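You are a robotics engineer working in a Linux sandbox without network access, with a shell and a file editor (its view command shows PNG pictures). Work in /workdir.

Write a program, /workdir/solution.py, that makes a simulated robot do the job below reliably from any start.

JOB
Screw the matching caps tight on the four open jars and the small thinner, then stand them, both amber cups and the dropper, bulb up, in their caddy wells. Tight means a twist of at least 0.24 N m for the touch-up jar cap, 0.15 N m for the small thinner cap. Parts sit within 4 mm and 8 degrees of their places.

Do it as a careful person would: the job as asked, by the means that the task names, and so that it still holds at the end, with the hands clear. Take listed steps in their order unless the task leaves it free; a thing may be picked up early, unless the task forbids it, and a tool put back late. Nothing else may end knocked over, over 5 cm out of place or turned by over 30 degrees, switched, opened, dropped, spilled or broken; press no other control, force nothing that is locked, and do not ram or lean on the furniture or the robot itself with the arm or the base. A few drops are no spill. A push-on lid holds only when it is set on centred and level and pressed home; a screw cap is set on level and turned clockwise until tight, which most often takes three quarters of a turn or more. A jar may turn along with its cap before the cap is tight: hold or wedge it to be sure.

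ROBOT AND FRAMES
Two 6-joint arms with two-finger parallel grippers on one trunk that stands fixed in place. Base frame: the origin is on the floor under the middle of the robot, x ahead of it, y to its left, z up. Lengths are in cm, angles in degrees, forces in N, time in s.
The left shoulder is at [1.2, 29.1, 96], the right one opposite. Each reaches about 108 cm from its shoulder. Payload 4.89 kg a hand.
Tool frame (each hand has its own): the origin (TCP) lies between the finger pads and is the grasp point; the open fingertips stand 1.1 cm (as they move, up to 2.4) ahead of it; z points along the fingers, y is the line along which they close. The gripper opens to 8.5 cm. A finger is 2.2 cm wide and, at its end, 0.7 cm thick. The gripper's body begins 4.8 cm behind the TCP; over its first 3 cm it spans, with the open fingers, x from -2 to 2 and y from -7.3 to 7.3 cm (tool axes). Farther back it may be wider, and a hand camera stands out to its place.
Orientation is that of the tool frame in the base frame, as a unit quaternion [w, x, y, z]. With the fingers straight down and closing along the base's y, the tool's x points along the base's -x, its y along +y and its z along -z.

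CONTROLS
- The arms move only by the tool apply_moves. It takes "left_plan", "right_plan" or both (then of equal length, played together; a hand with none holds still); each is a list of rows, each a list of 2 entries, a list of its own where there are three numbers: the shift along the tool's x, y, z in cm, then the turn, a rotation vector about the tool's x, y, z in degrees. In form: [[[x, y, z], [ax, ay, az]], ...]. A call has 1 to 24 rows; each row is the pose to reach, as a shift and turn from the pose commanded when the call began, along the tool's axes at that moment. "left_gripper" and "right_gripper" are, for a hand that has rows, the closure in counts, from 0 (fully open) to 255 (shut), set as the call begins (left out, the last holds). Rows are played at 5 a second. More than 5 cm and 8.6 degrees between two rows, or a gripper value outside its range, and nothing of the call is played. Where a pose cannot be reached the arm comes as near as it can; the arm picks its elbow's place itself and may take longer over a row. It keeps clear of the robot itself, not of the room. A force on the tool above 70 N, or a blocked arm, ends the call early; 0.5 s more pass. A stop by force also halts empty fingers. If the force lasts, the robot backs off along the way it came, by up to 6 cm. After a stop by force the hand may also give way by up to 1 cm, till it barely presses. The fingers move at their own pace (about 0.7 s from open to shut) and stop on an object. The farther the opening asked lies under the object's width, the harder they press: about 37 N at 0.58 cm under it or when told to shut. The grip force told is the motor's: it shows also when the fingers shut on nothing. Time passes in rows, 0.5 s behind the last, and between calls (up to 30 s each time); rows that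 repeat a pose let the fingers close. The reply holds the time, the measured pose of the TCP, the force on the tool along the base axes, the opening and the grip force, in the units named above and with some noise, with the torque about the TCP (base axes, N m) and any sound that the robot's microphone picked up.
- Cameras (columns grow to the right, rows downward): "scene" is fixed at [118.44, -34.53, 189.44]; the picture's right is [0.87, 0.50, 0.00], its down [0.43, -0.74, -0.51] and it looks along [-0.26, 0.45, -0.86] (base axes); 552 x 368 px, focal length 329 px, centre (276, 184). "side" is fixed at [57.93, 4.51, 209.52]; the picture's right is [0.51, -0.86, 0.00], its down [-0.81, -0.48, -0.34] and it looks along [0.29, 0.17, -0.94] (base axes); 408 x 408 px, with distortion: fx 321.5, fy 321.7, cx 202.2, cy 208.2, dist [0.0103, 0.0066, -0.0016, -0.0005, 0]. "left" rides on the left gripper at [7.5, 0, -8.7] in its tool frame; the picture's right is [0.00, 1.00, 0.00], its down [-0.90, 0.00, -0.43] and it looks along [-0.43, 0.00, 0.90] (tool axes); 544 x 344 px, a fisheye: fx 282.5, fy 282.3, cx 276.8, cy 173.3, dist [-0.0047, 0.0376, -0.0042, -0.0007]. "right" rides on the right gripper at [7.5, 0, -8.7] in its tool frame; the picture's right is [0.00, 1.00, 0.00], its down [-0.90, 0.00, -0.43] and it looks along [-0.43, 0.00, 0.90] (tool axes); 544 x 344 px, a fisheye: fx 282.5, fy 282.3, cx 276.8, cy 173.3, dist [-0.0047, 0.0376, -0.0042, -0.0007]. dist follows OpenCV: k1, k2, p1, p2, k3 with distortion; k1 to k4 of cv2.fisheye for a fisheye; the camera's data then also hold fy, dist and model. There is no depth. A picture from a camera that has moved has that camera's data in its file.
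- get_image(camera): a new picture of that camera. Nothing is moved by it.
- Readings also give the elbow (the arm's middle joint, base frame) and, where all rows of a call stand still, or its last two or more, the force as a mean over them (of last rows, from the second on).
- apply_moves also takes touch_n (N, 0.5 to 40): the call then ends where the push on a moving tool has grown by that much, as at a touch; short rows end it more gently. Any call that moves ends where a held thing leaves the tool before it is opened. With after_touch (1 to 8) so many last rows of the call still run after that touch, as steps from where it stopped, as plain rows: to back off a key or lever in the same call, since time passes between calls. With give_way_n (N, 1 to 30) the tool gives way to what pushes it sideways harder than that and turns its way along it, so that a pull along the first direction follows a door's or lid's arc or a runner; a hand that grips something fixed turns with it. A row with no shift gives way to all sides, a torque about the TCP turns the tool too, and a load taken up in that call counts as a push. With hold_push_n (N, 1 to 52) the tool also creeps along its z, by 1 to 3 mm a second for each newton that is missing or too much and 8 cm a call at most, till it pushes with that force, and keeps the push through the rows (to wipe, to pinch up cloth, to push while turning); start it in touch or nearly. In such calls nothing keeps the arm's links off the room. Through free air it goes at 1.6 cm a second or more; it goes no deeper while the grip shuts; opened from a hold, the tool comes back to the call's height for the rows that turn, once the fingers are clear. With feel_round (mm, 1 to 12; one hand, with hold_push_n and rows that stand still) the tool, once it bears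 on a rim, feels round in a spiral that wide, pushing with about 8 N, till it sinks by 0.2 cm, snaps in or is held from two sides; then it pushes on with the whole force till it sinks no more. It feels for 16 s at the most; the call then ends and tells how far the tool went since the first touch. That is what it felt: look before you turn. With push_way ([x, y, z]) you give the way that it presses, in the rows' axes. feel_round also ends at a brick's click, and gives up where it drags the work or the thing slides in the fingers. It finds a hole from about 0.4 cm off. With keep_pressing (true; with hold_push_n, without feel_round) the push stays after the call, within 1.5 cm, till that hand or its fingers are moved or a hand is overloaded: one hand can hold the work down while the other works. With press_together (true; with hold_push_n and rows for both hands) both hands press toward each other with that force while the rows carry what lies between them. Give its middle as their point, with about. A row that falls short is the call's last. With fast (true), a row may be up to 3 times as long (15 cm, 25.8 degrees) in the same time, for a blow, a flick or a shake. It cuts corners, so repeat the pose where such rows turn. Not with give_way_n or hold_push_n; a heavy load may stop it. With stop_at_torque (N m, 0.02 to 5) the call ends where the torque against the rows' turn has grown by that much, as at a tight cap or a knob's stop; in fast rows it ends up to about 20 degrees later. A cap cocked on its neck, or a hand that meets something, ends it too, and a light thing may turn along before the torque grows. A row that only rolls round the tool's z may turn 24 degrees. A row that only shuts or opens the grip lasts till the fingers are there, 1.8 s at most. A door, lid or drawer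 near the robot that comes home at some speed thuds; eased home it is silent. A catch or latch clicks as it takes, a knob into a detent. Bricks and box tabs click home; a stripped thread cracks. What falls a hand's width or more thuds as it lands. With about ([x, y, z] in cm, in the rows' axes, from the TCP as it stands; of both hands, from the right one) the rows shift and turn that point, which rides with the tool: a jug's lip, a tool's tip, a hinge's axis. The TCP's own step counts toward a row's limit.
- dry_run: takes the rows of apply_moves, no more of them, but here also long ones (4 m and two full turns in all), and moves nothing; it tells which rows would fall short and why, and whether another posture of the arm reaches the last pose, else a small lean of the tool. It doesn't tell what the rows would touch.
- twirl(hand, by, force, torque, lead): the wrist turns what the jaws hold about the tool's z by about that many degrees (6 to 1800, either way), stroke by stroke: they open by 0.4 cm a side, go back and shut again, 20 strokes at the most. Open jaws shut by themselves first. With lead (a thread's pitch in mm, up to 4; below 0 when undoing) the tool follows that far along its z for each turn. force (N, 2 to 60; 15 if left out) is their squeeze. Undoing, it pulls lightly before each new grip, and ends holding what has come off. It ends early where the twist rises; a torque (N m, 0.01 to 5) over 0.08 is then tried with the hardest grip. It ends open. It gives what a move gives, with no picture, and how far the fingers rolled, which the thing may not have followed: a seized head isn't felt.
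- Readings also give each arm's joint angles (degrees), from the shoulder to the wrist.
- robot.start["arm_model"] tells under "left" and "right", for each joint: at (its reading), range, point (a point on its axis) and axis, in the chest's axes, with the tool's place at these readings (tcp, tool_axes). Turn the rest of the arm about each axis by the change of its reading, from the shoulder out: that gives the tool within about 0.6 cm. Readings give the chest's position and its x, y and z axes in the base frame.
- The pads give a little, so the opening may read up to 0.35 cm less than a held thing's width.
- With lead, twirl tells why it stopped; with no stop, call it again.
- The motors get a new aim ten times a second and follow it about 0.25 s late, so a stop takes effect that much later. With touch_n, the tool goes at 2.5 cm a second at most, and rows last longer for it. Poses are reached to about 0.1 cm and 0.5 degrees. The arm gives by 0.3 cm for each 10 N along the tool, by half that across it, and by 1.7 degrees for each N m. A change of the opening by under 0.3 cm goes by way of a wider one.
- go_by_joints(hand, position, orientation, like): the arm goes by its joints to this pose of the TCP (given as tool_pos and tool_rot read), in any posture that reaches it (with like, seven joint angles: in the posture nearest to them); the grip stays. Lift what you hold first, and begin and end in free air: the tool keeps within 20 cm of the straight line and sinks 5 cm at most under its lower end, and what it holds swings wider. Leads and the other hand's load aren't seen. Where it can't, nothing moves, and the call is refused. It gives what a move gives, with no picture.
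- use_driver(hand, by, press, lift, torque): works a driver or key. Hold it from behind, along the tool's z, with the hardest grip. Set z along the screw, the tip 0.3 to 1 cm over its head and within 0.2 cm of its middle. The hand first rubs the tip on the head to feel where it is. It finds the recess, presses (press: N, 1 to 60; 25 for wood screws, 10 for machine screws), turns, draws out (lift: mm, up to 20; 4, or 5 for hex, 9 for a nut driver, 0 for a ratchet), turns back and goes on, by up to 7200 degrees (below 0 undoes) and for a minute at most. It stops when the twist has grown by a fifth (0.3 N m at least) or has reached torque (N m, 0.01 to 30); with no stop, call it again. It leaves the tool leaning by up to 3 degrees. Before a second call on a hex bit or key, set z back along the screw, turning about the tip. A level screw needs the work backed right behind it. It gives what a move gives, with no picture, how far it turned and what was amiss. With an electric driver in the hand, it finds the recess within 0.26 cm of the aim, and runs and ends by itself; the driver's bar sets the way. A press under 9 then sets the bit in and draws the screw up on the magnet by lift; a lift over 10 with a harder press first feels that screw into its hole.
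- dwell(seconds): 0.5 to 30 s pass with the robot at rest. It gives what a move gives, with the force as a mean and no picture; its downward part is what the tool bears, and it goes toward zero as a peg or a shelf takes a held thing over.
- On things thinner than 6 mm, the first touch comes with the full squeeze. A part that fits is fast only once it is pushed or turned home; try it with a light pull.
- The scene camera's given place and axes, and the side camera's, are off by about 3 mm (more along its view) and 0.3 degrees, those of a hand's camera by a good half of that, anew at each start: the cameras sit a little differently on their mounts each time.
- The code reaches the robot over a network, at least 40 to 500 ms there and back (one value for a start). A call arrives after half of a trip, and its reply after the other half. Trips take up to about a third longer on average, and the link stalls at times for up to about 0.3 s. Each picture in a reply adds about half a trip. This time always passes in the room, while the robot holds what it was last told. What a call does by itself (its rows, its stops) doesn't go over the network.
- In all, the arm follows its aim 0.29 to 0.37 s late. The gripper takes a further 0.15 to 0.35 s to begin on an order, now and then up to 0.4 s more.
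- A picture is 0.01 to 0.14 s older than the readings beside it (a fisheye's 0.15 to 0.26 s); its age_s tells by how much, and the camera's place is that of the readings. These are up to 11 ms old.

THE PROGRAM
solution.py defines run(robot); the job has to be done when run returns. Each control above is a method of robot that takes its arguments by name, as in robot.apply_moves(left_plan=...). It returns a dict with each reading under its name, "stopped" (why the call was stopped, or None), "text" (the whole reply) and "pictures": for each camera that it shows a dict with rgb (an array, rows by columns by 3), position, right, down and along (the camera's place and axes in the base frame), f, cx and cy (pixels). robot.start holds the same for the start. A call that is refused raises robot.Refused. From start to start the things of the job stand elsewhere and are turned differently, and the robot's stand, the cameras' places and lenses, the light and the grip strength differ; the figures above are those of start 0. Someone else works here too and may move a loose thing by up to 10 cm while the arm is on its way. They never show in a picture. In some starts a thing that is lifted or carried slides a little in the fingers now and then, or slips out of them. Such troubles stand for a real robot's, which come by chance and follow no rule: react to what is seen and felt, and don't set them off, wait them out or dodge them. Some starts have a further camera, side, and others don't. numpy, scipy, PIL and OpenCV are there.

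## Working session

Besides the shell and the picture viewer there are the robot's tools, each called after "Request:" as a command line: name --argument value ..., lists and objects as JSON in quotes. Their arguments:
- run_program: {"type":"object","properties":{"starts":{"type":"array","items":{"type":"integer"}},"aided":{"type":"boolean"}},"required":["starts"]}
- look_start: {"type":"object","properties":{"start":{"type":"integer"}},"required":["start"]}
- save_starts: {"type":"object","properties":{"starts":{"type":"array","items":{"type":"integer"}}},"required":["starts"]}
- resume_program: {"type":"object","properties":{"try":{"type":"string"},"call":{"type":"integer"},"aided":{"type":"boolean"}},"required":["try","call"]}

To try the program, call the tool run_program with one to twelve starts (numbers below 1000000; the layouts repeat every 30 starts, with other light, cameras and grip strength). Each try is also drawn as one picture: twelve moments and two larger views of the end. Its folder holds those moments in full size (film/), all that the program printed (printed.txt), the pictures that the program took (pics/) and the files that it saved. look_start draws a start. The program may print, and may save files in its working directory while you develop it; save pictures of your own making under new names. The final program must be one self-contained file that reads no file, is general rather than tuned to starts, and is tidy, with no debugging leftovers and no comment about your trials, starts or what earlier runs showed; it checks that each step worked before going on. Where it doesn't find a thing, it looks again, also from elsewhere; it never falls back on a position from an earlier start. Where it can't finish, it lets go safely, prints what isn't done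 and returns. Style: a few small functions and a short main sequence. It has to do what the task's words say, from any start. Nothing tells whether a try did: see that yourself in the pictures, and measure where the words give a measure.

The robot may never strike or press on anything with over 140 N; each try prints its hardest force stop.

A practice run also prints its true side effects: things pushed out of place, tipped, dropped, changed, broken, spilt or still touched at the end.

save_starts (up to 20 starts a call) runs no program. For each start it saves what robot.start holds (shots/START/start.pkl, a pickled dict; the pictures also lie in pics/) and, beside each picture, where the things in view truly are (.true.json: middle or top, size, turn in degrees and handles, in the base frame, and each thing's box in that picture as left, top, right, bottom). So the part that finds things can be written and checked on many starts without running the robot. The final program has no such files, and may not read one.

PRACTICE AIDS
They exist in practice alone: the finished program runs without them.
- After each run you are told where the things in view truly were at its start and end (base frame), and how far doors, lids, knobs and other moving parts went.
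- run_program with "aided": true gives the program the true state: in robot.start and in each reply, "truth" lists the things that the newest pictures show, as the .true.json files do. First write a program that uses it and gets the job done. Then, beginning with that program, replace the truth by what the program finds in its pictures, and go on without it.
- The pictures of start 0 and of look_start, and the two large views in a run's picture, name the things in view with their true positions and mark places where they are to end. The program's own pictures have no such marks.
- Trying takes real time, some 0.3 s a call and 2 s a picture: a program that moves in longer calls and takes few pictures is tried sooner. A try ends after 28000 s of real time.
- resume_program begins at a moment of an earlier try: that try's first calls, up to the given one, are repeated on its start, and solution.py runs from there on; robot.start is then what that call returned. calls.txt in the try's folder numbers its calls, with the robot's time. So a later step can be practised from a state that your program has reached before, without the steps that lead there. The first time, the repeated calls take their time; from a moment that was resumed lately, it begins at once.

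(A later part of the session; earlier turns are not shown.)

```bash
cd /workdir && cat src/40_vision.py
```

```text
# ---------------------------------------------------------------- seeing

FINGER_ROW = 198    # below this row a hand camera's picture shows the fingers


class View:
    """A picture and the camera that took it."""

    def __init__(self, picture, mount=np.zeros(6)):
        self.picture, self.fisheye = picture, picture.get('model') == 'fisheye'
        self.rgb = cv2.GaussianBlur(picture['rgb'].astype(np.float32), (0, 0), 0.6)
        self.rgb = self.rgb[:FINGER_ROW] if self.fisheye else self.rgb
        pixels = self.rgb[::3, ::3].reshape(-1, 3)
        self.table_colour = pixels[np.argsort(pixels.min(1))[len(pixels) * 3 // 4:-len(pixels) // 20]].mean(0)
        self.set_mount(mount)

    def set_mount(self, mount):
        axes = np.array([self.picture[name] for name in ('right', 'down', 'along')], float).T
        self.eye = np.array(self.picture['position']) + axes @ mount[:3]
        self.axes = axes @ Rotation.from_rotvec(mount[3:], degrees=True).as_matrix()

    def pixels(self, points):
        camera = self.picture
        x, y, z = np.moveaxis((points - self.eye) @ self.axes, -1, 0)
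        if self.fisheye:
            off_axis = np.hypot(x, y) + 1e-9
            angle = np.arctan2(off_axis, z)
            gain = angle * np.polyval([*camera['dist'][::-1], 1], angle ** 2) / off_axis
        else:
            gain = 1 / np.maximum(z, 1e-3)
        return np.stack([camera['f'] * gain * x + camera['cx'],
                         camera.get('fy', camera['f']) * gain * y + camera['cy']], -1)

    def colours(self, points):
        """The colour seen toward each point; NaN where it is out of view."""
        at = self.pixels(points).astype(np.float32).reshape(-1, points.shape[-2], 2)
        return cv2.remap(self.rgb, at, None, cv2.INTER_LINEAR, borderValue=(np.nan,) * 3).reshape(points.shape)

    def tints(self, points):
        return self.colours(points) / self.table_colour

    def nearness(self, points):
        """How much this view of each point counts."""
        return (25 / np.linalg.norm(points - self.eye, axis=-1)) ** 3

    def onto_level(self, points, z):
        """The points moved along their lines of sight to the height z."""
        return self.eye + (points - self.eye) * (z - self.eye[2]) / (points[..., 2:] - self.eye[2])


def grid(centre, half, step):
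    ticks = np.arange(-round(half / step), round(half / step) + 1) * step
    x, y = np.meshgrid(centre[0] + ticks, centre[1] + ticks)
    return np.stack([x, y, np.full_like(x, centre[2])], -1)


def window(size, step):
    return (round(size / step) | 1,) * 2


# A point of a thing's outline: its offset from the thing's place, the bearing across the edge, on which half it
# shows, and, where the edge is the flank of a lying cone, that cone's radius.
Mark = namedtuple('Mark', 'offset across half bulge')


def standing_marks(arcs, spokes):
    return [Mark(radius * direction(across) + height * UP, across, half, 0)
            for across in np.arange(spokes) * 360 / spokes for radius, height, half in arcs]


def lying_marks(lying, pointing):
    marks = []
    for ends in lying.parts:
        for distance, radius in np.linspace(*ends, 2 * round(ends[1][0] - ends[0][0]) + 1)[1::2]:
            marks += [Mark(axis_point(lying, pointing, distance), pointing + side, WHOLE, radius) for side in (90, -90)]
        for distance, radius in ends:
            crest = axis_point(lying, pointing, distance) + 0.95 * radius * UP
            marks += [Mark(crest + side * direction(pointing + 90), pointing, WHOLE, 0) for side in (-0.4, 0.4)]
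    return marks


class Edges:
    """The edges of a view, laid flat on a level square, as doubled-angle directions of even strength."""

    def __init__(self, view, centre, half, step, blur):
        points = grid(centre, half, step)
        self.eye, self.corner, self.step = view.eye, points[0, 0], step
        rgb = view.colours(points)
        gx, gy = (cv2.Sobel(rgb, -1, *order) / (8 * step) for order in ((1, 0), (0, 1)))
        seen = np.isfinite(gx + gy).all(-1)
        pixel = np.linalg.norm(points - view.eye, axis=-1) / view.picture['f']
        light = cv2.blur(np.nan_to_num(rgb.mean(-1), nan=100), window(1.5, step)) + 20
        gain = (pixel / light) ** 2 * seen
        xx, yy, xy = (np.nan_to_num((a * b).mean(-1)) * gain for a, b in ((gx, gx), (gy, gy), (gx, gy)))
        strongest = cv2.dilate(xx + yy, np.ones(window(0.4, step))) + 0.03 ** 2
        field = np.dstack([(xx - yy) / strongest, 2 * xy / strongest, seen])
        self.field = cv2.GaussianBlur(field.astype(np.float32), (0, 0), blur / step)

    def match(self, places, marks):
        """For a thing at each place: how well its marks show, and what share of them is in view."""
        away = (places[..., :2] - self.eye[:2]).astype(np.float32)
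        origin = ((self.eye - self.corner)[:2] / self.step).astype(np.float32)
        total = seen = weight = 0
        for offset, across, half, bulge in marks:
            way, doubled = direction(across)[:2].astype(np.float32), direction(2 * across).astype(np.float32)
            along, depth = away @ way, float(self.eye[2] - places[0, 0, 2] - offset[2])
            points = away + offset[:2].astype(np.float32)
            if bulge:
                points += np.hypot(1, along / depth)[..., None] * (float(bulge) * way)
            scale = float(self.eye[2] - self.corner[2]) / depth / self.step
            found, shows = cv2.remap(self.field, points * scale + origin, None, cv2.INTER_LINEAR), along * half >= 0
            total, seen, weight = total + shows * (found @ doubled), seen + shows * found[..., 2], weight + shows
        return total / weight, seen / weight


def summit(score, places):
    """The middle of the highest peak of a score."""
    above = np.maximum(score - score.max() + 0.15 * abs(score.max()) + 1e-6, 0)
    patches = cv2.connectedComponents((above > 0).astype(np.uint8))[1]
    weight = above * (patches == patches.flat[score.argmax()])
    return (places * weight[..., None]).sum((0, 1)) / weight.sum()


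def pinpoint(view, place, arcs, within):
    """Where near the place the arcs fit best, how well, and what share of them is in view."""
    heights = [height for _, height, _ in arcs]
    top = place + max(heights) * UP
    foot = view.onto_level(place + min(heights) * UP, top[2])
    edges = Edges(view, (top + foot) / 2, within + 2.8 + min(apart(top, foot) / 2, 10), 0.06, 0.05)
    places = grid(place, within, 0.04)
    score, seen = edges.match(places, standing_marks(arcs, 32))
    return summit(score, places), score.max(), seen.flat[score.argmax()]


# ---------------------------------------------------------------- finding the caddy

def well_at(caddy, name):
    """The middle of a well's mouth. The caddy is given as the middle of its top and its turn."""
    return caddy[:3] + spun([*WELLS[name][:2], 0], caddy[3])


def detail(rgb, step):
    level = np.log(rgb + 25)
    level = 2.5 * level - 1.5 * level.mean(-1, keepdims=True)
    return level - cv2.GaussianBlur(level, (0, 0), 1.2 / step)


def caddy_drawing(step):
    rings = {'blue jar': (30, 55, 160), 'red jar': (175, 35, 30), 'silver jar': (120, 125, 130),
             'black jar': (30, 30, 30)}
    points = grid((0, 0, 0), CADDY_HALF[1] + 1, step)
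    points = points[:, np.abs(points[0, :, 0]) < CADDY_HALF[0] + 1.1]
    rgb = np.full(points.shape, 185, np.float32)
    rgb[(np.abs(points[..., :2]) < CADDY_HALF).all(-1)] = 160, 140, 105
    for name, well in WELLS.items():
        rgb[apart(points, well) < well[2]] = rings.get(name, 0)
        rgb[apart(points, well) < well[2] - 0.45 * (name in rings)] = 45, 35, 28
    return detail(cv2.GaussianBlur(rgb, (0, 0), 0.7), step)


def spot_caddy(view, centre, half, step=0.4):
    """The best likeness to the caddy around the centre, and the caddy's rough pose there."""
    drawing, flat = caddy_drawing(step), grid((0, 0, 0), half + 11, step)
    best = -1.0, None
    for turn in range(-90, 90, 6):
        points = spun(flat, turn) + centre
        seen = detail(np.nan_to_num(view.colours(points), nan=150), step)
        for flip in (1, -1):
            fit = cv2.matchTemplate(seen, drawing[::flip, ::flip], cv2.TM_CCOEFF_NORMED)
            _, likeness, _, (column, row) = cv2.minMaxLoc(fit)
            if likeness > best[0]:
                middle = points[row + len(drawing) // 2, column + drawing.shape[1] // 2]
                best = likeness, np.r_[middle, (turn + 270 - 90 * flip) % 360 - 180]
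    return best


def sight_wells(view, caddy, names, within):
    """Where the mouths of these wells show, at the height of the caddy's top."""
    sightings = {}
    for name in names:
        middle, score, seen = pinpoint(view, well_at(caddy, name), ((WELLS[name][2], 0, WHOLE),), within)
        if seen > 0.85 and score > 0.35:
            sightings[name] = middle
    return sightings


def calibrate(views, rough, mounts):
    """Fits the caddy's pose and the hand cameras' mounts to views, {hand: views}, of the wells.

    Also returns how many sightings agree with the fit."""
    start = np.concatenate([rough] + [mounts[hand] for hand in views])
    leeway = np.r_[1.0, 1.0, 0.5, 5.0, np.full(len(start) - 4, 0.27)]

    def misfits(unknowns, sightings):
        for seen_by_hand, mount in zip(views.values(), unknowns[4:].reshape(-1, 6)):
            for view in seen_by_hand:
                view.set_mount(mount)
        off = [(view.pixels(well_at(unknowns[:4], name)) - pixel) / 0.4 for view, name, pixel in sightings]
        return np.concatenate([(unknowns - start) / leeway] + off)

    unknowns = start
    for within in (1.2, 0.4):
        sightings = [(view, name, view.pixels(middle)) for view in sum(views.values(), [])
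                     for name, middle in sight_wells(view, unknowns[:4], WELLS, within).items()]
        unknowns = least_squares(misfits, unknowns, loss='cauchy', args=(sightings,)).x
    agreeing = (np.abs(misfits(unknowns, sightings)[len(start):].reshape(-1, 2)).max(1, initial=0) < 4).sum()
    return unknowns[:4], dict(zip(views, unknowns[4:].reshape(-1, 6))), agreeing


def over_caddy(points, caddy, margin=0.0):
    return (np.abs(spun(points - caddy[:3], -caddy[3])[..., :2]) < CADDY_HALF + margin).all(-1)


# ---------------------------------------------------------------- finding the things

def overhead(views, points):
    """The tint at each point, blended over the views."""
    tints = np.array([view.tints(points) for view in views])
    weights = np.array([view.nearness(points) for view in views])[..., None] * np.isfinite(tints)
    return (np.nan_to_num(tints) * weights).sum(0) / (weights.sum(0) + 1e-9)


def tint_misfit(views, thing, place):
    """How unlike the thing's tint is the one seen at this place: about 1 for the next most like paint.

    Only the better half of the near views counts, as others may be spoilt by glare or by something in between."""
    rim = direction(np.arange(0, 360, 15)) * min(1.1, 0.4 * thing.shape.top_width)
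    disc = place + thing.shape.tint_height * UP + np.vstack([0.35 * rim, 0.7 * rim, rim])
    tints = np.median([view.tints(disc) for view in sorted(views, key=lambda view: -view.nearness(place))], 1)
    tints = tints[np.isfinite(tints).all(1)][:6]
    tints += (0.57 - tints) * np.maximum(0, 0.42 - 2 * tints.min(1))[:, None]   # paint seen bare lacks the glass's haze
    own = np.log(np.add(thing.tint, 0.05))
    off = np.log(tints + 0.05) - own
    misfits = (off.mean(1) / 0.6) ** 2 + (off.std(1) / (0.16 + 0.25 * own.std())) ** 2
    return np.sort(misfits)[:(len(tints) + 1) // 2].mean() if len(tints) else 9.0


def likeness(views, places, outlines):
    """For each outline, a list of marks, how well it shows at each place in all the views."""
    centre, half = places.mean((0, 1)), np.ptp(places[..., 0]) / 2
    sums = np.zeros((2, len(outlines), *places.shape[:2]), np.float32)
    for view in views:
        edges, nearness = Edges(view, centre + 3 * UP, half + 12, 0.14, 0.13), view.nearness(places)
        for index, marks in enumerate(outlines):
            score, seen = edges.match(places, marks)
            sums[:, index] += np.array([score, seen]) * nearness * seen ** 2
    return sums[0] / (sums[1] + 0.15)


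def standing_likeness(views, places, shapes):
    """For each shape, how well it shows at each place; about 1 where such a thing stands."""
    scores = likeness(views, places, [standing_marks(shape.arcs, 16) for shape in shapes])
    return {shape: score / shape.usual_score for shape, score in zip(shapes, scores)}


def peaks(score, places, least):
    """Where the score is over the least and the highest for 2.5 cm around."""
    return (score > least) & (score == cv2.dilate(score, np.ones(window(5.0, places[0, 1, 0] - places[0, 0, 0]))))


def sight_standing(views, things, places, allowed):
    """Where each of the things stands, for those that show."""
    scores = standing_likeness(views, places, list({thing.shape for thing in things}))
    sites = places[peaks(np.max(list(scores.values()), 0) * allowed, places, 0.55)]
    fits, spots = np.zeros((len(things), len(sites))), np.zeros((len(things), len(sites), 3))
    for column, site in enumerate(sites):
        near = apart(places, site) < 1.5
        for row, thing in enumerate(things):
            score = scores[thing.shape][near]
            spots[row, column] = places[near][score.argmax()]
            fits[row, column] = max(0, score.max() - 0.5 * tint_misfit(views, thing, spots[row, column]))
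    pairs = zip(*linear_sum_assignment(fits, maximize=True))
    return {things[row]: spots[row, column] for row, column in pairs if fits[row, column] > 0.5}


def confirm(view, thing):
    """A better value for the thing's place; None if it does not show there, or shows far better nearby."""
    (place, score, _), (_, rival, _) = (pinpoint(view, thing.place, thing.shape.arcs, within) for within in (0.4, 2.0))
    if score > max(0.55 * thing.shape.usual_score, 0.8 * rival) and tint_misfit([view], thing, place) < 1.2:
        return (place + thing.place) / 2
    return None


def bulb_patches(views, centre, half):
    """The points of each level patch around the centre that has the colour and about the size of the dropper's bulb."""
    places = grid(centre, half, 0.12)
    red, green, blue = np.moveaxis(overhead(views, places), -1, 0)
    _, patches, stats, _ = cv2.connectedComponentsWithStats((red > 0.85 * (green + blue) + 0.05).astype(np.uint8))
    areas = stats[:, cv2.CC_STAT_AREA] * 0.12 ** 2
    return [places[patches == patch] for patch in np.flatnonzero((areas > 1.2) & (areas < 5.1))]


def sight_lean(views, foot):
    """How far the bulb of the dropper that stands here is off the plumb line; None if it doesn't show."""
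    plumb = foot + BULB_TO_TIP * UP
    return min((points.mean(0) - plumb for points in bulb_patches(views, plumb, 3)), key=np.linalg.norm, default=None)


def shows_at(views, thing, place):
    """Whether the thing stands at this very place."""
    if thing.shape is DROPPER:
        return sight_lean(views, place) is not None
    places = grid(place, 0.8, 0.1)
    score = standing_likeness(views, places, [thing.shape])[thing.shape]
    return score.max() > 0.5 and tint_misfit(views, thing, summit(score, places)) < 1.5


def tube_likeness(views, bulb, bearings):
    """How clearly a pale streak runs from the bulb toward each of the bearings."""
    along, across = direction(bearings)[:, None], direction(bearings + 90)[:, None]
    streak = bulb + 0.45 * UP + along * np.arange(2, 8, 0.2)[:, None]
    left, middle, right = (overhead(views, streak + side * across) @ [-2, 1.5, 0.5] for side in (-0.75, 0, 0.75))
    return np.median(middle - np.maximum(left, right), 1)


def sight_dropper(views, centre, half, caddy):
    """The spot under the lying dropper's bulb and the bearing of its tip; None for both if it doesn't show."""
    best = 0.05, (None, None)
    for points in bulb_patches(views, centre + 0.7 * UP, half):
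        bulb, (spread, axes) = points.mean(0) - 0.7 * UP, np.linalg.eigh(np.cov(points[:, :2].T))
        if 1.8 < spread[1] / spread[0] < 9 and not over_caddy(bulb, caddy):
            bearings = bearing(axes[:, 1]) + np.r_[-15:16, 165:196]
            streaks = tube_likeness(views, bulb, bearings)
            if streaks.max() > best[0]:
                best = streaks.max(), (bulb, bearings[streaks.argmax()])
    return best[1]


def sight_clutter(views, places):
    """The places that no view shows as bare table. Mere flecks of paint don't count."""
    tints = np.nan_to_num([view.tints(places) for view in views])
    bare = ((tints.min(-1) > 0.55) & (np.ptp(tints, axis=-1) < 0.12)).any(0)
    _, patches, stats, _ = cv2.connectedComponentsWithStats((~bare).astype(np.uint8))
    area = stats[patches, cv2.CC_STAT_AREA] * (places[0, 1, 0] - places[0, 0, 0]) ** 2
    return ~bare & (area > 2.5)
```

```bash
cd /workdir && cat src/50_plan.py src/60_look.py
```

```text
# ---------------------------------------------------------------- the table, and ways to grip what is on it

TILTS, UPRIGHT_DROPPER_TILTS = (0, 15, -15, 30, -30, 45, -45), (43, 52)
DETOUR = 4      # the cost of carrying a thing elsewhere first
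Grip = namedtuple('Grip', 'cost arm tilt heading')
Errand = namedtuple('Errand', 'cost taker carrier spot')


class Bench:
    """The arms, and what is known of the table before them."""

    def __init__(self, robot):
        readings = dict(robot.start)
        self.robot, self.arms = robot, [Arm(robot, hand, readings) for hand in MIRROR]
        self.things = things_of_the_job()
        self.caddy = np.r_[WORK_AREA, 0.0]
        self.clutter = np.zeros((0, 3))     # points over places that are not bare table
        self.footholds = []                 # places where things have stood: there is table between them
        self.surveys = 0

    @property
    def table(self):
        return self.caddy[2] - CADDY_HEIGHT

    def other(self, arm):
        return self.arms[arm is self.arms[0]]

    def with_caps(self):
        return self.things + [thing.cap for thing in self.things if thing.cap]

    def floor_of_well(self, thing):
        return well_at(self.caddy, thing.name) - WELL_DEPTH * UP

    def grips(self, tilts=TILTS):
        return [Grip(abs(tilt) / 30, arm, tilt, None) for arm in self.arms for tilt in tilts]

    def obstacles(self, but=None):
        """Points on the caddy and on the things of the job."""
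        top = (grid((0, 0, 0), 1, 0.1) * [*CADDY_HALF, 0]).reshape(-1, 3)
        outlines = [thing.outline() for thing in self.with_caps() if thing is not but and thing.place is not None]
        return np.vstack([self.caddy[:3] + spun(top, self.caddy[3]), *outlines])

    def free_spots(self, thing):
        """Places on the table where the thing could stand, each with a cost for want of room; cheapest first."""
        spots = grid([*self.caddy[:2], self.table], 42, 1.5).reshape(-1, 3)
        spots = spots[Delaunay(np.array(self.footholds)[:, :2]).find_simplex(spots[:, :2]) >= 0]
        taken = cKDTree(np.vstack([self.obstacles(thing), self.clutter])[:, :2])
        footprint = np.unique(np.vstack([thing.outline() - thing.place, UP])[:, :2], axis=0)
        rooms = taken.query(spots[:, None, :2] + footprint)[0].min(1)
        costs = np.maximum(0, 3 - rooms) + apart(spots, thing.place) / 100
        return [(costs[index], spots[index]) for index in costs.argsort() if rooms[index] > 1.2]


def awkwardness(bench, arm, poses, thing):
    """The cost of handling the thing in each pose: the higher, the less room there is; inf where it won't do."""
    costs, opening = np.full(len(poses), np.inf), opening_for(thing.cap.shape if thing.cap else thing.shape)
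    within_reach = np.flatnonzero(reachable(arm.hand, poses) & reachable(arm.hand, shifted(poses, RISE)))
    obstacles = bench.obstacles(thing) if len(within_reach) else None
    for index in within_reach:
        room = clearance(poses[index], opening, obstacles)
        if room > 0.3:
            costs[index] = max(0, 1.5 - room) + 0.5 * max(0, 1 - clearance(poses[index], opening, bench.clutter))
    return costs


def bulb_pose(arm, dropper, place, tilt):
    """The pose that grips the bulb of the dropper, lying at this place, with the fingers slanting toward its tip."""
    heading = wrapped(dropper.pointing + 180 * (tilt < 0), neutral_heading(arm.hand, place))
    return pose_for(place, foot_in_hand(LYING_DROPPER, tilt), heading, tilt)


def regrips(bench, grips, thing, place, turning=False):
    """Those grips that also work for the thing at this place, each at its best heading there, cheapest first.

    For turning a cap on, all headings have to work, and the first of a clockwise turn is given."""
    shape, options = thing.closure.shape if turning else thing.shape, []
    for cost, arm, tilt, _ in grips:
        neutral = neutral_heading(arm.hand, place)
        if thing.lying and not over_caddy(place, bench.caddy):
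            poses = bulb_pose(arm, thing, place, tilt)[None]
        else:
            poses = pose_for(place, foot_in_hand(shape, tilt), neutral + HEADINGS, tilt)
        costs = awkwardness(bench, arm, poses, thing)
        best = -1 if turning else (costs + np.abs(poses[:, 3] - neutral) / 1000).argmin()
        options.append(Grip(cost + (costs.max() if turning else costs[best]), arm, tilt, poses[best, 3]))
    return sorted((grip for grip in options if grip.cost < np.inf), key=lambda grip: grip.cost)


def plan_errand(bench, grips, thing, turning=False):
    """The best of the grips for the thing. If none works where it stands, also where to carry it first, and how."""
    takers = regrips(bench, grips, thing, thing.place, turning)
    if takers:
        return Errand(takers[0].cost, takers[0], None, None)
    best, carriers = Errand(np.inf, None, None, None), regrips(bench, bench.grips(), thing, thing.place)
    for crowding, spot in bench.free_spots(thing) if grips and carriers else ():
        if DETOUR + crowding + grips[0].cost + carriers[0].cost + 0.1 > best.cost:
            break
        takers = regrips(bench, grips, thing, spot, turning)
        bringers = takers and regrips(bench, carriers, thing, spot)
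        if bringers:
            errand = Errand(DETOUR + crowding + takers[0].cost + bringers[0].cost, takers[0], bringers[0], spot)
            best = min(best, errand, key=lambda errand: errand.cost)
    return best


def tipped(grip, thing):
    """The grip on a thing as it stands in its well, from that on the table, or the other way round."""
    return grip._replace(tilt=grip.tilt - np.sign(grip.tilt) * (90 - DROPPER_SLOPE) * thing.lying)


def stowing_grips(bench, thing):
    """The grips with which the thing, taken from the table, can be put into its well."""
    grips = bench.grips(UPRIGHT_DROPPER_TILTS if thing.lying else TILTS)
    return [tipped(grip, thing) for grip in regrips(bench, grips, thing, bench.floor_of_well(thing))]


# ---------------------------------------------------------------- moving about and looking

TALLEST = 11.8      # over the table, of all that stands in the work area
SURVEY_AIMS = np.array([(-9, -32), (9, -32), (9, -10), (-9, -10)])      # the right hand's, in the caddy's frame
CALIBRATION_LOOKS = ((0, 25), (70, 0), (150, -15))                      # heading from the neutral one, and tilt


def cross_over(bench, arm, goal, **options):
    """Goes to the goal, or to above it, at a height that is clear of everything."""
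    height = bench.table + TALLEST + arm.hang
    way = [drawn_in(arm.hand, raised(pose, height)) for pose in (arm.pose, goal)]
    pace = BRISK if not arm.load else GENTLE if arm.load.cap else LADEN
    arm.move(*way[int(arm.pose[2] > height - 1):], pace=pace, **options)


def travel(bench, arm, goal, **options):
    """Crosses over, with the other arm out of the way."""
    other = bench.other(arm)
    if apart(other.pose, other.rest) > 3:
        cross_over(bench, other, other.rest)
    cross_over(bench, arm, goal, **options)


def look_at(bench, arm, target, heading, tilt=0, distance=24):
    """A view of the target, from the reachable pose nearest to this heading and tilt; past the load, if there is one."""
    headings, tilts = np.meshgrid(neutral_heading(arm.hand, target) + HEADINGS, np.arange(-45, 46, 5))
    rays = np.array([(-0.2, -0.28, 0.94), (-0.2, 0.28, 0.94)] if arm.load else [(-0.22, 0, 0.975)])
    poses = np.array([pose_for(target, HAND_CAMERA + distance * ray, headings, tilts) for ray in rays])
    poses = raised(poses.reshape(-1, 5), bench.table + TALLEST + arm.hang)
    poses = poses[reachable(arm.hand, poses)]
    if not len(poses):
        raise Setback(f'the {arm.hand} hand gets no view')
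    travel(bench, arm, poses[(np.abs(poses[:, 3:] - [heading, tilt]) @ [1, 6]).argmin()])
    return arm.view()


def look_around(bench, arm):
    """Views of the arm's half of the table and of the caddy; each survey takes them from somewhat elsewhere."""
    mirror, turn = MIRROR[arm.hand], (bench.caddy[3] + 90) % 180 - 90
    middle = bench.caddy[:3] + min(bench.surveys, 3) * direction(137.0 * bench.surveys)
    aims = [middle + spun([x, y * mirror, -CADDY_HEIGHT], turn) for x, y in SURVEY_AIMS]
    outward = neutral_heading(arm.hand, middle)
    return ([look_at(bench, arm, aim, turn, distance=34) for aim in aims]
            + [look_at(bench, arm, middle, outward + mirror * heading, tilt) for heading, tilt in CALIBRATION_LOOKS])


def glimpse_caddy(bench, views):
    """Takes the best likeness to the caddy in these views and the fixed cameras' as its rough pose."""
    for camera in bench.robot.start['pictures'].keys() - MIRROR.keys():
        views = views + [View(bench.robot.get_image(camera=camera)['pictures'][camera])]
    score, caddy = max((spot_caddy(view, WORK_AREA, 36) for view in views), key=lambda match: match[0])
    if score > 0.4:
        bench.caddy = caddy


def find_caddy(bench, views):
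    """Fits the caddy's exact pose, and with it the hand cameras' mounts, to views, {hand: views}."""
    caddy, mounts, agreeing = calibrate(views, bench.caddy, {arm.hand: arm.mount for arm in bench.arms})
    if agreeing < sum(1 if thing.stowed else 4.5 for thing in bench.things):    # empty wells show much better
        glimpse_caddy(bench, sum(views.values(), []))
        raise Setback('the caddy is not where it seemed to be')
    bench.caddy = caddy
    for arm in bench.arms:
        arm.mount = mounts[arm.hand]


def find_things(bench, views):
    """Finds the things on the table; those that are not there may be in their wells."""
    middle = np.r_[bench.caddy[:2], bench.table]
    places = grid(middle, 48, 0.2)
    standing = [thing for thing in bench.with_caps() if not thing.stowed and not thing.lying]
    found = sight_standing(views, standing, places, ~over_caddy(places, bench.caddy, 1)) if standing else {}
    for thing in bench.with_caps():
        thing.place = found.get(thing)
        if thing.lying:
            thing.place, thing.pointing = sight_dropper(views, middle, 48, bench.caddy)
    for thing in bench.things:
        if thing.place is None and not thing.needs_tightening:
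            thing.stowed = shows_at(views, thing, bench.floor_of_well(thing))
            thing.place = bench.floor_of_well(thing) if thing.stowed else None
        if thing.shape is DROPPER:
            thing.lean = sight_lean(views, thing.place) if thing.stowed else 0 * UP
    bench.footholds += [*found.values(), *(middle + spun([[-5, -9, 0], [-5, 9, 0], [5, 0, 0]], bench.caddy[3]))]


def find_clutter(bench, views):
    """Notes what else lies on the table. Nothing of it is touched."""
    places = grid([*bench.caddy[:2], bench.table], 48, 0.4)
    points = places[::2, ::2][sight_clutter(views, places)[::2, ::2]] + 2 * UP
    known = cKDTree(bench.obstacles()[:, :2]).query(points[:, :2])[0] < 2
    bench.clutter = points[~known]


def survey(bench):
    """Looks the table over with both hands and finds everything anew."""
    if not bench.surveys:
        glimpse_caddy(bench, [])
    try:
        views = {arm.hand: look_around(bench, arm) for arm in bench.arms}
    finally:
        bench.surveys += 1
    find_caddy(bench, views)
    find_things(bench, sum(views.values(), []))
    find_clutter(bench, sum(views.values(), []))


def look_again(bench, grip, thing):
    """Takes the thing's exact place from a close look."""
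    view = look_at(bench, grip.arm, thing.place + (0 if thing.lying else thing.shape.height / 2) * UP, grip.heading)
    if thing.lying:
        thing.place, thing.pointing = sight_dropper([view], thing.place, 4, bench.caddy)
    else:
        thing.place = confirm(view, thing)
    if thing.place is None:
        raise Setback(f'the {thing.name} is not where it was')
```

```bash
cd /workdir && cat src/70_skills.py src/80_main.py
```

```text
# ---------------------------------------------------------------- picking, placing and fitting

MOST_DABS = 20


def come_down(bench, arm, goal, **options):
    """Travels to above the goal and comes down to it. Returns how far above it something was touched; else 0."""
    travel(bench, arm, shifted(goal, RISE), **options)
    return arm.lower(goal)


def grasp(bench, arm, pose, thing):
    if come_down(bench, arm, pose, opening=opening_for(thing.shape) + 2 * np.linalg.norm(thing.lean)) > 0.5:
        raise Setback(f'the fingers met something on their way down to the {thing.name}')
    arm.settle(pose, 0.15)
    arm.squeeze(CUP_SQUEEZE if thing.shape is CUP else SHUT)
    if not arm.holds(thing.shape.top_width):
        raise Setback(f'the fingers did not close on the {thing.name}')


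def pick_up(bench, grip, thing):
    look_again(bench, grip, thing)
    if thing.lying:
        pose = bulb_pose(grip.arm, thing, thing.place, grip.tilt)
    else:
        pose = pose_for(thing.place, foot_in_hand(thing.shape, grip.tilt), grip.heading, grip.tilt)
    grasp(bench, grip.arm, pose, thing)
    grip.arm.take(thing, thing.place)


def set_down(bench, arm, pose):
    """Lowers the load till the table bears it, with the hand at about this pose, and lets go."""
    short = come_down(bench, arm, shifted(pose, -UP))
    if not 0.2 < short < 2.2:
        bench.clutter = np.vstack([bench.clutter, arm.point(arm.foot)])
        raise Setback(f'the {arm.load.name} did not come to rest on the table')
    arm.load.place = np.r_[arm.point(arm.foot)[:2], bench.table]
    arm.release()


def fetch(bench, grips, thing, turning=False):
    """Returns the best of the grips for the thing, after carrying it to where that works if need be."""
    cost, taker, carrier, spot = plan_errand(bench, grips, thing, turning)
    if cost == np.inf:
        raise Setback(f'no hand gets at the {thing.name}')
    if carrier:
        pick_up(bench, regrips(bench, [carrier], thing, thing.place)[0], thing)
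        set_down(bench, carrier.arm, pose_for(spot, carrier.arm.foot, carrier.heading, carrier.tilt))
    return taker


def feel_down(bench, grip, point, height):
    """Lowers the load's foot toward a point, down to this height over it. Returns whether it touched.

    A touch tells how far the load has slid up or down in the fingers."""
    arm = grip.arm
    short = come_down(bench, arm, pose_for(point + height * UP, arm.foot, grip.heading, grip.tilt))
    if short + height > 1.3:
        raise Setback(f'the {arm.load.name} met something on its way down')
    if short:
        arm.foot = arm.foot - (short + height) * UP @ arm.axes
    return bool(short)


def dab(arm, pose, fit):
    """Hops over to the pose, where the load would just touch, and bears down. Returns how far it sinks."""
    hop, press = shifted(pose, 0.35 * UP), shifted(pose, -0.25 * UP)
    arm.follow([np.r_[arm.pose[:2], hop[2], arm.pose[3:]], hop, hop, press, press, press])
    for _ in range(5):
        if arm.read('contact_force')[2] < 0.5 * fit.push and pose[2] - arm.pose[2] < fit.depth + 0.9:
            arm.press_down(fit.push)
    return pose[2] - arm.pose[2]


def after_miss(belief, spots, arm, fit):
    """The belief in each spot as the right one, after a miss: it is not here, and it lies where the lever points."""
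    foot, force = arm.point(arm.foot), arm.read('contact_force')
    moment = 100 * arm.read('moment') - np.cross(foot - arm.pose[:3], force)
    push, distance = max(force[2], 1), apart(spots, foot) + 1e-6
    misfit = apart(fit.lever * (spots - foot) / distance[..., None], np.cross(UP, moment) / push)
    belief = belief * (0.05 + np.exp(-0.5 * (misfit / (0.5 + 2.5 / push)) ** 2))
    belief = belief * (1 - 0.8 * np.exp(-0.5 * (distance / fit.slack) ** 2))
    return cv2.GaussianBlur(belief / belief.max(), (0, 0), 1.5)


def home_in(grip, mouth, twiddle=0):
    """Dabs the load onto the mouth, each time where it most likely goes in, till it does; sliding would drag the work.

    The hand turns by the twiddle between dabs."""
    arm, fit = grip.arm, FITS[grip.arm.load.shape]
    spots = grid(mouth, 1.1, 0.02)
    belief = (1 + (apart(spots, mouth) / 0.4) ** 2) ** -2
    for count in range(MOST_DABS):
        aim = summit(cv2.GaussianBlur(belief, (0, 0), 5), spots)
        sunk = dab(arm, pose_for(aim, arm.foot, grip.heading - twiddle * count, grip.tilt), fit)
        if sunk > fit.depth + 0.9:
            break
        if sunk > 0.6 * fit.depth:
            return
        arm.foot = arm.foot + min(sunk, 0) * UP @ arm.axes     # an early touch: the load has slid down in the fingers
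        belief = after_miss(belief, spots, arm, fit)
    raise Setback(f'the {arm.load.name} did not go home')


# ---------------------------------------------------------------- the steps of the job

MEETING_POINT = np.array([66.0, -8.0, 96.0])    # where the left hand holds a vessel whose cap the right one turns


def seat_cap(bench, turn, vessel):
    """Sets the held cap on the neck. It first touches down off centre, where it cannot go on, to feel the rim."""
    arm, cap, mouth = turn.arm, vessel.cap, vessel.place + vessel.shape.height * UP
    if not feel_down(bench, turn, mouth + 0.5 * direction(turn.heading + 90), -1.0):
        raise Setback(f'the {vessel.name} is not where it was')
    home_in(turn, mouth, twiddle=5)
    seat, arm.foot = mouth - FITS[cap.shape].depth * UP, foot_in_hand(cap.shape, 0)
    if np.linalg.norm(arm.point(arm.foot) - seat) > 0.4:    # it has slid in the fingers and would not turn true
        arm.release()
        grasp(bench, arm, pose_for(seat, arm.foot, turn.heading, 0), cap)
        arm.load = cap


def start_thread(arm):
    """Turns the seated cap as far as the wrist goes. It sinks meanwhile if the thread has taken."""
    arm.press_down(12)
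    height, angle = arm.pose[2], min(arm.roll_left, 300)
    arm.roll(angle, hold_push_n=12)
    if not 0.1 < height - arm.pose[2] < 0.6:
        arm.roll(-angle, hold_push_n=4)
        raise Setback(f'the {arm.load.name} did not take the thread')


def put_cap_on(bench, vessel):
    """Screws the cap on loosely and lifts the vessel by it. Returns the arm that did."""
    cap = vessel.cap
    grips = [min(bench.grips([0]), key=lambda grip: 1.2 * plan_errand(bench, [grip], vessel, turning=True).cost
                 + plan_errand(bench, [grip], cap).cost)]
    turn = fetch(bench, grips, vessel, turning=True)
    pick_up(bench, fetch(bench, grips, cap), cap)
    look_again(bench, turn, vessel)
    seat_cap(bench, turn, vessel)
    start_thread(turn.arm)
    vessel.shape, vessel.tint, vessel.cap = vessel.closure.shape, cap.tint, None
    turn.arm.take(vessel, np.r_[turn.arm.point(turn.arm.foot)[:2], bench.table])
    return turn.arm


def hold_still(holder, vessel):
    holder.squeeze(SHUT)
    if not holder.holds(2 * vessel.shape.radius - 0.15):
        raise Setback(f'the other hand did not close on the {vessel.name}')


def turn_tight(arm, holder, vessel):
    """Turns the cap in long strokes while it runs freely, then in short steps. Returns the twist reached."""
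    twist = 0.0
    for _ in range(30):
        if arm.roll_left < 12:
            holder.stay(opening=6.5)
            arm.roll(-300)
            hold_still(holder, vessel)
        if twist < 0.06:
            arm.roll(min(arm.roll_left - 6, 190), per_row=8, stop_at_torque=0.08)
        arm.roll(4 if twist < 0.6 * vessel.closure.twist else 2.5, per_row=2)
        if apart(arm.read('contact_force'), holder.read('contact_force')) / 2 > 9:
            raise Setback(f'the {vessel.name} does not turn true between the hands')
        twist = (arm.read('moment')[2] - holder.read('moment')[2]) / 2
        if twist > vessel.closure.twist:
            break
    return twist


def tighten(bench, arm, vessel):
    """Turns the cap tight in mid-air, while the other hand holds the vessel from the side."""
    holder, mirror = bench.other(arm), MIRROR[arm.hand]
    meeting, waist = MEETING_POINT * [1, mirror, 1], arm.foot - [0, 0, vessel.closure.hold_height]
    travel(bench, arm, pose_for(meeting, waist, neutral_heading(arm.hand, meeting) + 160, 0))
    hold = pose_for(arm.point(waist), [0, 0, 1.0], -50 * mirror, 80)
    before = shifted(hold, -8 * tool_axes(hold)[:, 2])
    holder.move(before, pace=BRISK, opening=6.5)
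    holder.move(hold)
    holder.settle(hold, 0.12)
    hold_still(holder, vessel)
    vessel.needs_tightening = turn_tight(arm, holder, vessel) < 1.25 * vessel.closure.least_twist
    holder.stay(opening=6.5)
    holder.move(before)
    if vessel.needs_tightening:
        raise Setback(f'the cap of the {vessel.name} did not come tight')


def close(bench, vessel):
    if vessel.cap:
        arm = put_cap_on(bench, vessel)
    else:
        grip = fetch(bench, bench.grips([0]), vessel)
        pick_up(bench, grip, vessel)
        arm = grip.arm
    tighten(bench, arm, vessel)
    set_down(bench, arm, arm.origin)


def stow(bench, thing):
    floor = bench.floor_of_well(thing)
    start = fetch(bench, stowing_grips(bench, thing), thing)
    end = regrips(bench, [tipped(start, thing)], thing, floor)[0]
    pick_up(bench, start, thing)
    if thing.lying:     # from now on its tip counts as its foot
        to_tip = BULB_TO_TIP * direction(thing.pointing) + (0.7 - BULB_TO_TIP * np.radians(DROPPER_SLOPE)) * UP
        end.arm.foot += to_tip @ tool_axes(end.arm.origin) * [1, 0, 1]
    view = look_at(bench, end.arm, floor + WELL_DEPTH * UP, end.heading)
    mouth = sight_wells(view, bench.caddy, [thing.name], 0.8).get(thing.name)
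    if mouth is None:
        raise Setback(f'the well for the {thing.name} is not where it was')
    feel_down(bench, end, mouth, 0.5)
    home_in(end, mouth)
    thing.place, thing.stowed = floor, True
    end.arm.release()
    if not shows_at([look_at(bench, end.arm, floor + thing.shape.height * UP, end.heading)], thing, floor):
        raise Setback(f'the {thing.name} does not show in its well')


def straighten(bench, dropper):
    """Takes the dropper, which leans in its well, by the bulb and swings it upright."""
    grips = regrips(bench, bench.grips(), dropper, dropper.place)
    if not grips:
        raise Setback(f'no hand gets at the {dropper.name}')
    _, arm, tilt, heading = grips[0]
    pivot, in_hand = dropper.place + UP, foot_in_hand(DROPPER._replace(height=BULB_TO_TIP - 0.8), tilt)
    slant = np.degrees(dropper.lean @ direction(heading) / (BULB_TO_TIP - 1))
    grasp(bench, arm, pose_for(pivot, in_hand, heading, tilt - slant), dropper)
    arm.move(pose_for(pivot + 0.15 * UP, in_hand, heading, tilt))
    arm.release()
    dropper.lean = 0 * UP


def free_hands(bench):
    """Backs the empty hands away from whatever they were at, and sets down what is still held."""
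    for arm in sorted(bench.arms, key=lambda arm: arm.load is not None):
        if arm.load:
            put_back(bench, arm)
        elif arm.pose[2] < bench.table + TALLEST or arm.pose[4] > 60:
            arm.stay(opening=arm.opening + ELBOW_ROOM)
            arm.move(drawn_in(arm.hand, shifted(arm.pose, -8 * arm.axes[:, 2])))


def put_back(bench, arm):
    """Sets the load down where it was taken, or on a free spot if that has proved blocked."""
    pose, thing = arm.origin, arm.load
    foot = pose[:3] + tool_axes(pose) @ arm.foot
    if apart(bench.clutter, foot).min(initial=9) < 1:
        thing.place = foot
        for _, spot in bench.free_spots(thing):
            grips = regrips(bench, [Grip(0, arm, pose[4], None)], thing, spot)
            if grips:
                pose = pose_for(spot, arm.foot, grips[0].heading, pose[4])
                break
    arm.rise()
    set_down(bench, arm, pose)


# ---------------------------------------------------------------- the job

MOST_SETBACKS, MOST_ROUNDS = 5, 20


def to_do(bench):
    """The things that do not yet stand right in their wells and are still worth another try."""
    return [thing for thing in bench.things if not thing.done and thing.setbacks < MOST_SETBACKS]


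def attempt(step, bench, thing):
    try:
        step(bench, thing)
    except Setback:
        thing.setbacks += 1
        raise


def require_seen(bench, thing):
    for part in filter(None, (thing, thing.cap)):
        if part.place is None:
            raise Setback(f'the {part.name} is not to be seen')


def work(bench):
    """All caps first, starting with those that lie nearest to their vessels; then the caddy."""
    for thing in to_do(bench):
        attempt(require_seen, bench, thing)
    vessels = [thing for thing in to_do(bench) if thing.needs_tightening]
    for vessel in sorted(vessels, key=lambda vessel: apart(vessel.place, (vessel.cap or vessel).place)):
        attempt(close, bench, vessel)
    while to_do(bench):
        ready = (thing for thing in to_do(bench) if plan_errand(bench, stowing_grips(bench, thing), thing).taker)
        thing = next(ready, to_do(bench)[0])
        attempt(straighten if thing.stowed else stow, bench, thing)


def wind_up(bench):
    try:
        free_hands(bench)
        for arm in bench.arms:
            cross_over(bench, arm, arm.rest)
    except Setback as setback:
        print(f'Setback: {setback}.')
    for thing in bench.things:
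        if thing.needs_tightening:
            print(f'Not done: the {thing.name} is not closed tight.')
        if not thing.done:
            print(f'Not done: the {thing.name} does not stand upright in its well.')


def run(robot):
    """Looks and works in rounds, till a look shows everything in its well."""
    bench = Bench(robot)
    for _ in range(MOST_ROUNDS):
        try:
            free_hands(bench)
            survey(bench)
            if not to_do(bench):
                break
            work(bench)
        except Setback as setback:
            print(f'Setback: {setback}.')
    wind_up(bench)
```

```bash
cd /workdir && cat dev/hook.py && cat dev/fall.py dev/fall3.py dev/exp_fall.py && cat dev/sv.py dev/sub.py dev/build.sh dev/mkexp.sh; ls runs | tail -30
```

```text
# ---- development logging
import sys, pickle, time, traceback
np.set_printoptions(suppress=True, linewidth=250, precision=2)
_N=[0]; _SEEN={}; _B=[None]
def _short(n): return n.replace('touch-up ','').replace('small thinner','thi').replace('amber measuring ','').replace('paint ','')
def _log(arm,tag):
    r=arm.readings; h=arm.hand; p=arm.pose
    extra=[l[:160] for l in r['text'].split('\n') if l and not l.startswith(('clock','left_','right_','chest','stopped','left joints allow','right joints allow'))]
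    T=[(_short(t['name']),t['centre'],t.get('yaw'),t.get('tilt')) for t in r.get('truth') or [] if apart(t['centre'],p)<6 and 'caddy' not in t['name']]
    rel=''
    if arm.load and r.get('truth'):
        c=[np.array(t['centre']) for t in r['truth'] if 'caddy' not in t['name']]
        if c:
            c=min(c,key=lambda c:np.linalg.norm(c-p[:3])); rel=f'rel{((c-p[:3])@arm.axes).round(1)}'
    print(f"t{r['clock']} {h[0]} {tag} p{p} F{r[h+'_contact_force']} M{r[h+'_moment']} w{arm.opening} g{r[h+'_grasp_force']}",rel,(r['stopped'] or '')[:130],extra or '',str(T).replace("'",'').replace(',',''))
_play=Arm.play
def _logged_play(self,rows,opening=None,**o):
    try: return _play(self,rows,opening,**o)
    finally: _log(self,' '.join(f'{k}={v}' for k,v in o.items() if k not in('push_way',) and v)+(f' open={opening:.1f}' if opening is not None else '')+f' n{len(rows)}')
Arm.play=_logged_play
def _view(self):
    r=self.robot.get_image(camera=self.hand); _N[0]+=1; who=[f.name for f in traceback.extract_stack()]
    tag=next((w for w in ('look_around','look_again','stow') if w in who),'x')
    b=_B[0]
    pickle.dump({'pic':r['pictures'][self.hand],'cam':self.hand,'truth':r.get('truth'),'pose':self.pose,'axes':self.axes,'mount':self.mount,'caddy':b.caddy,'load':self.load and self.load.name,'foot':self.foot,
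                 'things':[(t.name,t.place,t.stowed,t.cap is not None) for t in b.with_caps()]},open(f'shot_{_N[0]:03d}_{tag}.pkl','wb'))
    print('SHOT',_N[0],tag); _SEEN['truth']=r.get('truth')
    return View(r['pictures'][self.hand],self.mount)
Arm.view=_view
def _err(place):
    T=_SEEN.get('truth')
    if place is None or not T: return None
    t=min(T,key=lambda t:apart(t['centre'],place)); return _short(t['name']),(place[:2]-t['centre'][:2]).round(2)
def _wrap(name,after=None,before=None):
    f=globals()[name]
    def g(*a,**k):
        if before: print('>>',name,before(*a,**k))
        t0=time.process_time(); out=f(*a,**k)
        if after: print('<<',name,after(out,*a,**k),f'cpu{time.process_time()-t0:.1f}')
        return out
    globals()[name]=g
_g=lambda g:g and f'{g.arm.hand} tilt {g.tilt:.0f} head {g.heading:.0f} cost {g.cost:.1f}'
_wrap('close',before=lambda b,t:t.name); _wrap('stow',before=lambda b,t:t.name); _wrap('tighten',before=lambda b,a,t:t.name)
_wrap('pick_up',before=lambda b,g,t:(t.name,_g(g))); _wrap('set_down',before=lambda b,a,p:(a.load.name,p))
_wrap('feel_down',after=lambda o,b,g,p,h:(o,g.arm.foot)); _wrap('straighten',before=lambda b,t:t.lean); _wrap('grasp',before=lambda b,a,p,t:t.name); _wrap('sight_lean',after=lambda o,*a:o)
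_wrap('home_in',before=lambda g,m,**k:(g.arm.load.name,_g(g),m,g.arm.foot),after=lambda *a,**k:'home')
_wrap('dab',after=lambda o,a,p,f:f'sunk {o:.2f} at {a.point(a.foot)} lever {np.cross(UP,100*a.read("moment")-np.cross(a.axes@a.foot,a.read("contact_force")))[:2]/max(a.read("contact_force")[2],1)}')
_wrap('turn_tight',after=lambda o,*a:o)
_wrap('confirm',after=lambda o,v,t:(t.name,t.place,o,_err(o),[round(pinpoint(v,t.place,t.shape.arcs,w)[1]/t.shape.usual_score,2) for w in (.4,2)],round(tint_misfit([v],t,t.place if o is None else o),2)))
_wrap('sight_dropper',after=lambda o,*a:o)
def _sa(v,t,p):
    if t.shape is DROPPER: return None
    P=grid(p,.8,.1); s=likeness(v,P,[t.shape])[t.shape]; return round(float(s.max()),2),round(tint_misfit(v,t,summit(s,P)),2),(summit(s,P)-p)[:2]
_wrap('shows_at',after=lambda o,v,t,p:(t.name,bool(o),_sa(v,t,p)))
_wrap('calibrate',after=lambda o,v,r,m:(r,o))
_wrap('glimpse_caddy',after=lambda o,b,v:b.caddy)
_wrap('survey',after=lambda o,b:[(t.name,None if t.place is None else t.place[:2],t.stowed) for t in b.with_caps()])
_init=Bench.__init__
def _binit(self,robot): _init(self,robot); _B[0]=self
Bench.__init__=_binit
_run=run
def run(robot):
    out=sys.stdout; sys.stdout=open('log.txt','w',buffering=1); pickle.dump(robot.start,open('start.pkl','wb'))
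    try: _run(robot)
    except Exception: print('CRASH',traceback.format_exc())
    finally:
        sys.stdout=out; L=open('log.txt').read().split('\n')
        for l in L:
            if l.startswith(('Setback','Not done','CRASH')): print(l[:150])
        print('clock',_B[0].arms[0].readings['clock'],'surveys',_B[0].surveys,'dabs',sum(l.startswith('<< dab') for l in L),'twists',[l.split()[2][:4] for l in L if l.startswith('<< turn_tight')])
import sys; sys.path.insert(0,'dev')
from sv import *
def fallen_sets(S,pats=('019_start*','018_start20')):
    for pat in pats:
        for d in sorted(glob.glob('/workdir/runs/'+pat)):
            fs=sorted(glob.glob(d+'/shot_*look_around.pkl')); sh=[pickle.load(open(f,'rb')) for f in fs[-14:]]
            T={}
            for s in sh:
                for t in s['truth']: T[t['name'],tuple(np.round(t['centre'],0))]=t
            T=[t for t in T.values() if t['centre'][2]>70 and 'tilt' in t]
            yield d.split('/')[-1],sh[0]['caddy'],[S.View(s['pic'],s['mount']) for s in sh],T,sh
if __name__=='__main__':
    S=lib(); ims=[]
    for name,c,V,T,sh in fallen_sets(S):
        print(name,[(t['name'].replace('touch-up ','')[-10:],t['centre'],t['tilt']) for t in T if t['tilt']>5 and not ('cap' in t['name'] and t['centre'][2]>75.4)])
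        P=S.grid(np.r_[c[:2],75.6],42,0.12)[:,170:-150]
        ims.append(np.clip(S.overhead(V,P)*190,0,255).astype(np.uint8))
    cv2.imwrite('/tmp/f.png',np.hstack(ims[:4])[...,::-1])
import sys; sys.path.insert(0,'dev')
from fall import *
S=lib()
def truth_lying(T):
    out=[]
    for t in T:
        if 70<t['tilt']<110 and 'cap' not in t['name']:
            c=np.array(t['centre'])
            if 'cup' in t['name']: out.append((S.CUP,c,None))
            elif 'jar' in t['name'] or 'bottle' in t['name']:
                caps=[np.array(u['centre']) for u in T if 'cap' in u['name'] and 70<u['tilt']<110 and S.apart(u['centre'],c)<5 and ('jar' in u['name'])==('jar' in t['name'])]
                if caps: out.append((S.CAPPED_JAR if 'jar' in t['name'] else S.CAPPED_BOTTLE,caps[0],S.bearing(c-caps[0])))
    return out
if __name__=='__main__':
  for name,c,V,T,sh in fallen_sets(S):
    for shape,p,ptg in truth_lying(T):
        L=S.LYING[shape]; P=S.grid(np.r_[p[:2],74],3,0.2); A=np.arange(0,360,8)
        top=min([v for v in V if np.isfinite(v.colours(p[None]+np.array([[0,0,0],[3,0,0],[-3,0,0],[0,3,0],[0,-3,0]]))).all()],key=lambda v:S.apart(v.eye,p)/(v.eye[2]-74))
        out=f'{name[4:]} h{shape.height} true {ptg and round(ptg%360)}'
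        for VV in (V,[top]):
            sc=S.likeness(VV,P,[S.lying_marks(L,a) for a in A]); i,r,k=np.unravel_index(sc.argmax(),sc.shape)
            far=np.abs(S.wrapped(A-A[i],0))>60
            out+=f' | {A[i]} {(P[r,k]-p)[:2]} s{sc.max():.2f} rival {sc[far].max():.2f}'
        print(out)


def run(robot):
    bench=Bench(robot); survey(bench)
    rng=np.random.default_rng(int(abs(robot.start['left_tool_pos'][0])*1000)+int(bench.caddy[0]*100))
    vessels=sorted([t for t in bench.things if t.cap],key=lambda v:rng.random())
    for v in vessels[:NCLOSE]:
        try:
            arm=put_cap_on(bench,v); set_down(bench,arm,arm.origin)
        except Setback as s: print('Setback',s); free_hands(bench); survey(bench)
    how={}
    for t in sorted(bench.with_caps(),key=lambda t:-t.shape.height):
        if t.cap and rng.random()<0.7: continue
        mode=rng.choice(['speed','tilt','flip'],p=[.4,.35,.25] if t.shape.height<4.5 else [.6,.4,0])
        try:
            grips=regrips(bench,bench.grips((-45,-30) if mode=='flip' else (0,15)),t,t.place) or regrips(bench,bench.grips(),t,t.place)
            if not grips: continue
            g=grips[0]; arm=g.arm; place=t.place; pick_up(bench,g,t)
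            top=raised(arm.pose,bench.table+TALLEST+arm.hang); cross_over(bench,arm,top)
            if mode!='speed':
                n=neutral_heading(arm.hand,top)
                cross_over(bench,arm,np.r_[top[:3],n+rng.uniform(-40,40),0])
                arm.move(np.r_[top[:2],max(top[2],93 if mode=='flip' else 0),arm.pose[3],100 if mode=='flip' else rng.uniform(25,50)],pace=LADEN)
            arm.load=None; p=arm.pose; way=direction(rng.uniform(0,360))
            if mode=='speed':
                arm.move(drawn_in(arm.hand,shifted(p,-6*way)))
                arm.follow([drawn_in(arm.hand,shifted(p,way*d)) for d in (-3,0,3,6,9)],opening=7,fast=True)
            else: arm.stay(4,opening=7)
            arm.move(np.r_[drawn_in(arm.hand,np.r_[arm.pose[:2],98,arm.pose[3],0])],pace=BRISK)
            how[t.name]=str(mode)
        except Setback as s: print('Setback',s); free_hands(bench)
    robot.dwell(seconds=5)
    print('Not done',how)
    for a in bench.arms: look_around(bench,a)
    pickle.dump([(t.name,t.cap is not None) for t in bench.things],open('state.pkl','wb'))
import pickle,glob,sys,time,numpy as np,cv2
np.set_printoptions(suppress=True,linewidth=200,precision=2)
def lib(*extra):
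    import types
    m=types.ModuleType('S'); src=''.join(open(f).read() for f in sorted(glob.glob('/workdir/src/*.py'))+list(extra)); open('/tmp/S.py','w').write(src); exec(compile(src,'/tmp/S.py','exec'),m.__dict__); return m
def label(T):
    out={}; cnt={}
    for t in T:
        n=t['name']; k=cnt[n]=cnt.get(n,-1)+1
        col=('black','silver','red','blue')
        name={'touch-up jar':lambda:col[k]+' jar','touch-up jar cap':lambda:col[k]+' cap','small thinner bottle':lambda:'thinner','small thinner cap':lambda:'thinner cap',
              'amber measuring cup':lambda:('first cup','second cup')[k],'paint dropper':lambda:'dropper','paint caddy':lambda:'caddy'}.get(n,lambda:n+str(k))()
        out[name]=t
    return out
def surveys(S,pat='009'):
    for d in sorted(glob.glob(f'/workdir/runs/{pat}_start*')):
        caddy,mounts=pickle.load(open(d+'/cal.pkl','rb')); st=pickle.load(open(d+'/start.pkl','rb'))
        sh=[pickle.load(open(f,'rb')) for f in sorted(glob.glob(d+'/shot_*survey.pkl'))]
        yield d.split('/')[-1],caddy,[S.View(s['pic'],mounts[s['cam']]) for s in sh],label(st['truth']),mounts
def surveys12(S,pat='012',first_only=True):
    """(name, caddy, views, labelled start truth, shots) for the surveys of full runs"""
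    import re
    for d in sorted(glob.glob(f'/workdir/runs/{pat}_start*')):
        st=pickle.load(open(d+'/start.pkl','rb')); fs=sorted(glob.glob(d+'/shot_*.pkl')); groups=[]; cur=[]
        for i,f in enumerate(fs):
            if 'look_around' in f: cur.append(f)
            if len(cur)==14: groups.append((cur,fs[min(i+1,len(fs)-1)])); cur=[]
        for k,(g,nxt) in enumerate(groups[:1] if first_only else groups):
            sh=[pickle.load(open(f,'rb')) for f in g]
            n=pickle.load(open(nxt,'rb'))
            mounts={s['cam']:s['mount'] for s in sh}
            caddy,mounts,_=S.calibrate({h:[S.View(s['pic']) for s in sh if s['cam']==h] for h in mounts},n['caddy'],mounts) if k==0 else (sh[0]['caddy'],mounts,0)
            yield d.split('/')[-1]+f'#{k}',caddy,[S.View(s['pic'],mounts[s['cam']]) for s in sh],label(st['truth']) if st.get('truth') else None,sh
def sub(p,*pairs):
    p='/workdir/'+p; s=open(p).read()
    for a,b in pairs:
        assert s.count(a)==1,(p,a,s.count(a))
        s=s.replace(a,b)
    open(p,'w').write(s)
#!/bin/bash
cd /workdir; cat src/*.py > solution.py; [ "$1" = dev ] && cat dev/hook.py >> solution.py; python3 -m py_compile solution.py && wc -l solution.py; rm -rf __pycache__
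#!/bin/bash
# mkexp.sh file 'extra python'
cd /workdir; cat src/*.py $1 > solution.py; echo "$2" >> solution.py; python3 -m py_compile solution.py; rm -rf __pycache__
013_start11
013_start12
013_start14
013_start15
013_start16
013_start17
013_start2
013_start5
013_start6
013_start7
013_start8
014_start6
015_start10
016_start10
017_start18
017_start19
018_start20
018_start21
018_start22
018_start23
018_start24
018_start25
018_start26
018_start27
018_start28
018_start29
019_start24
019_start25
019_start28
019_start29
```

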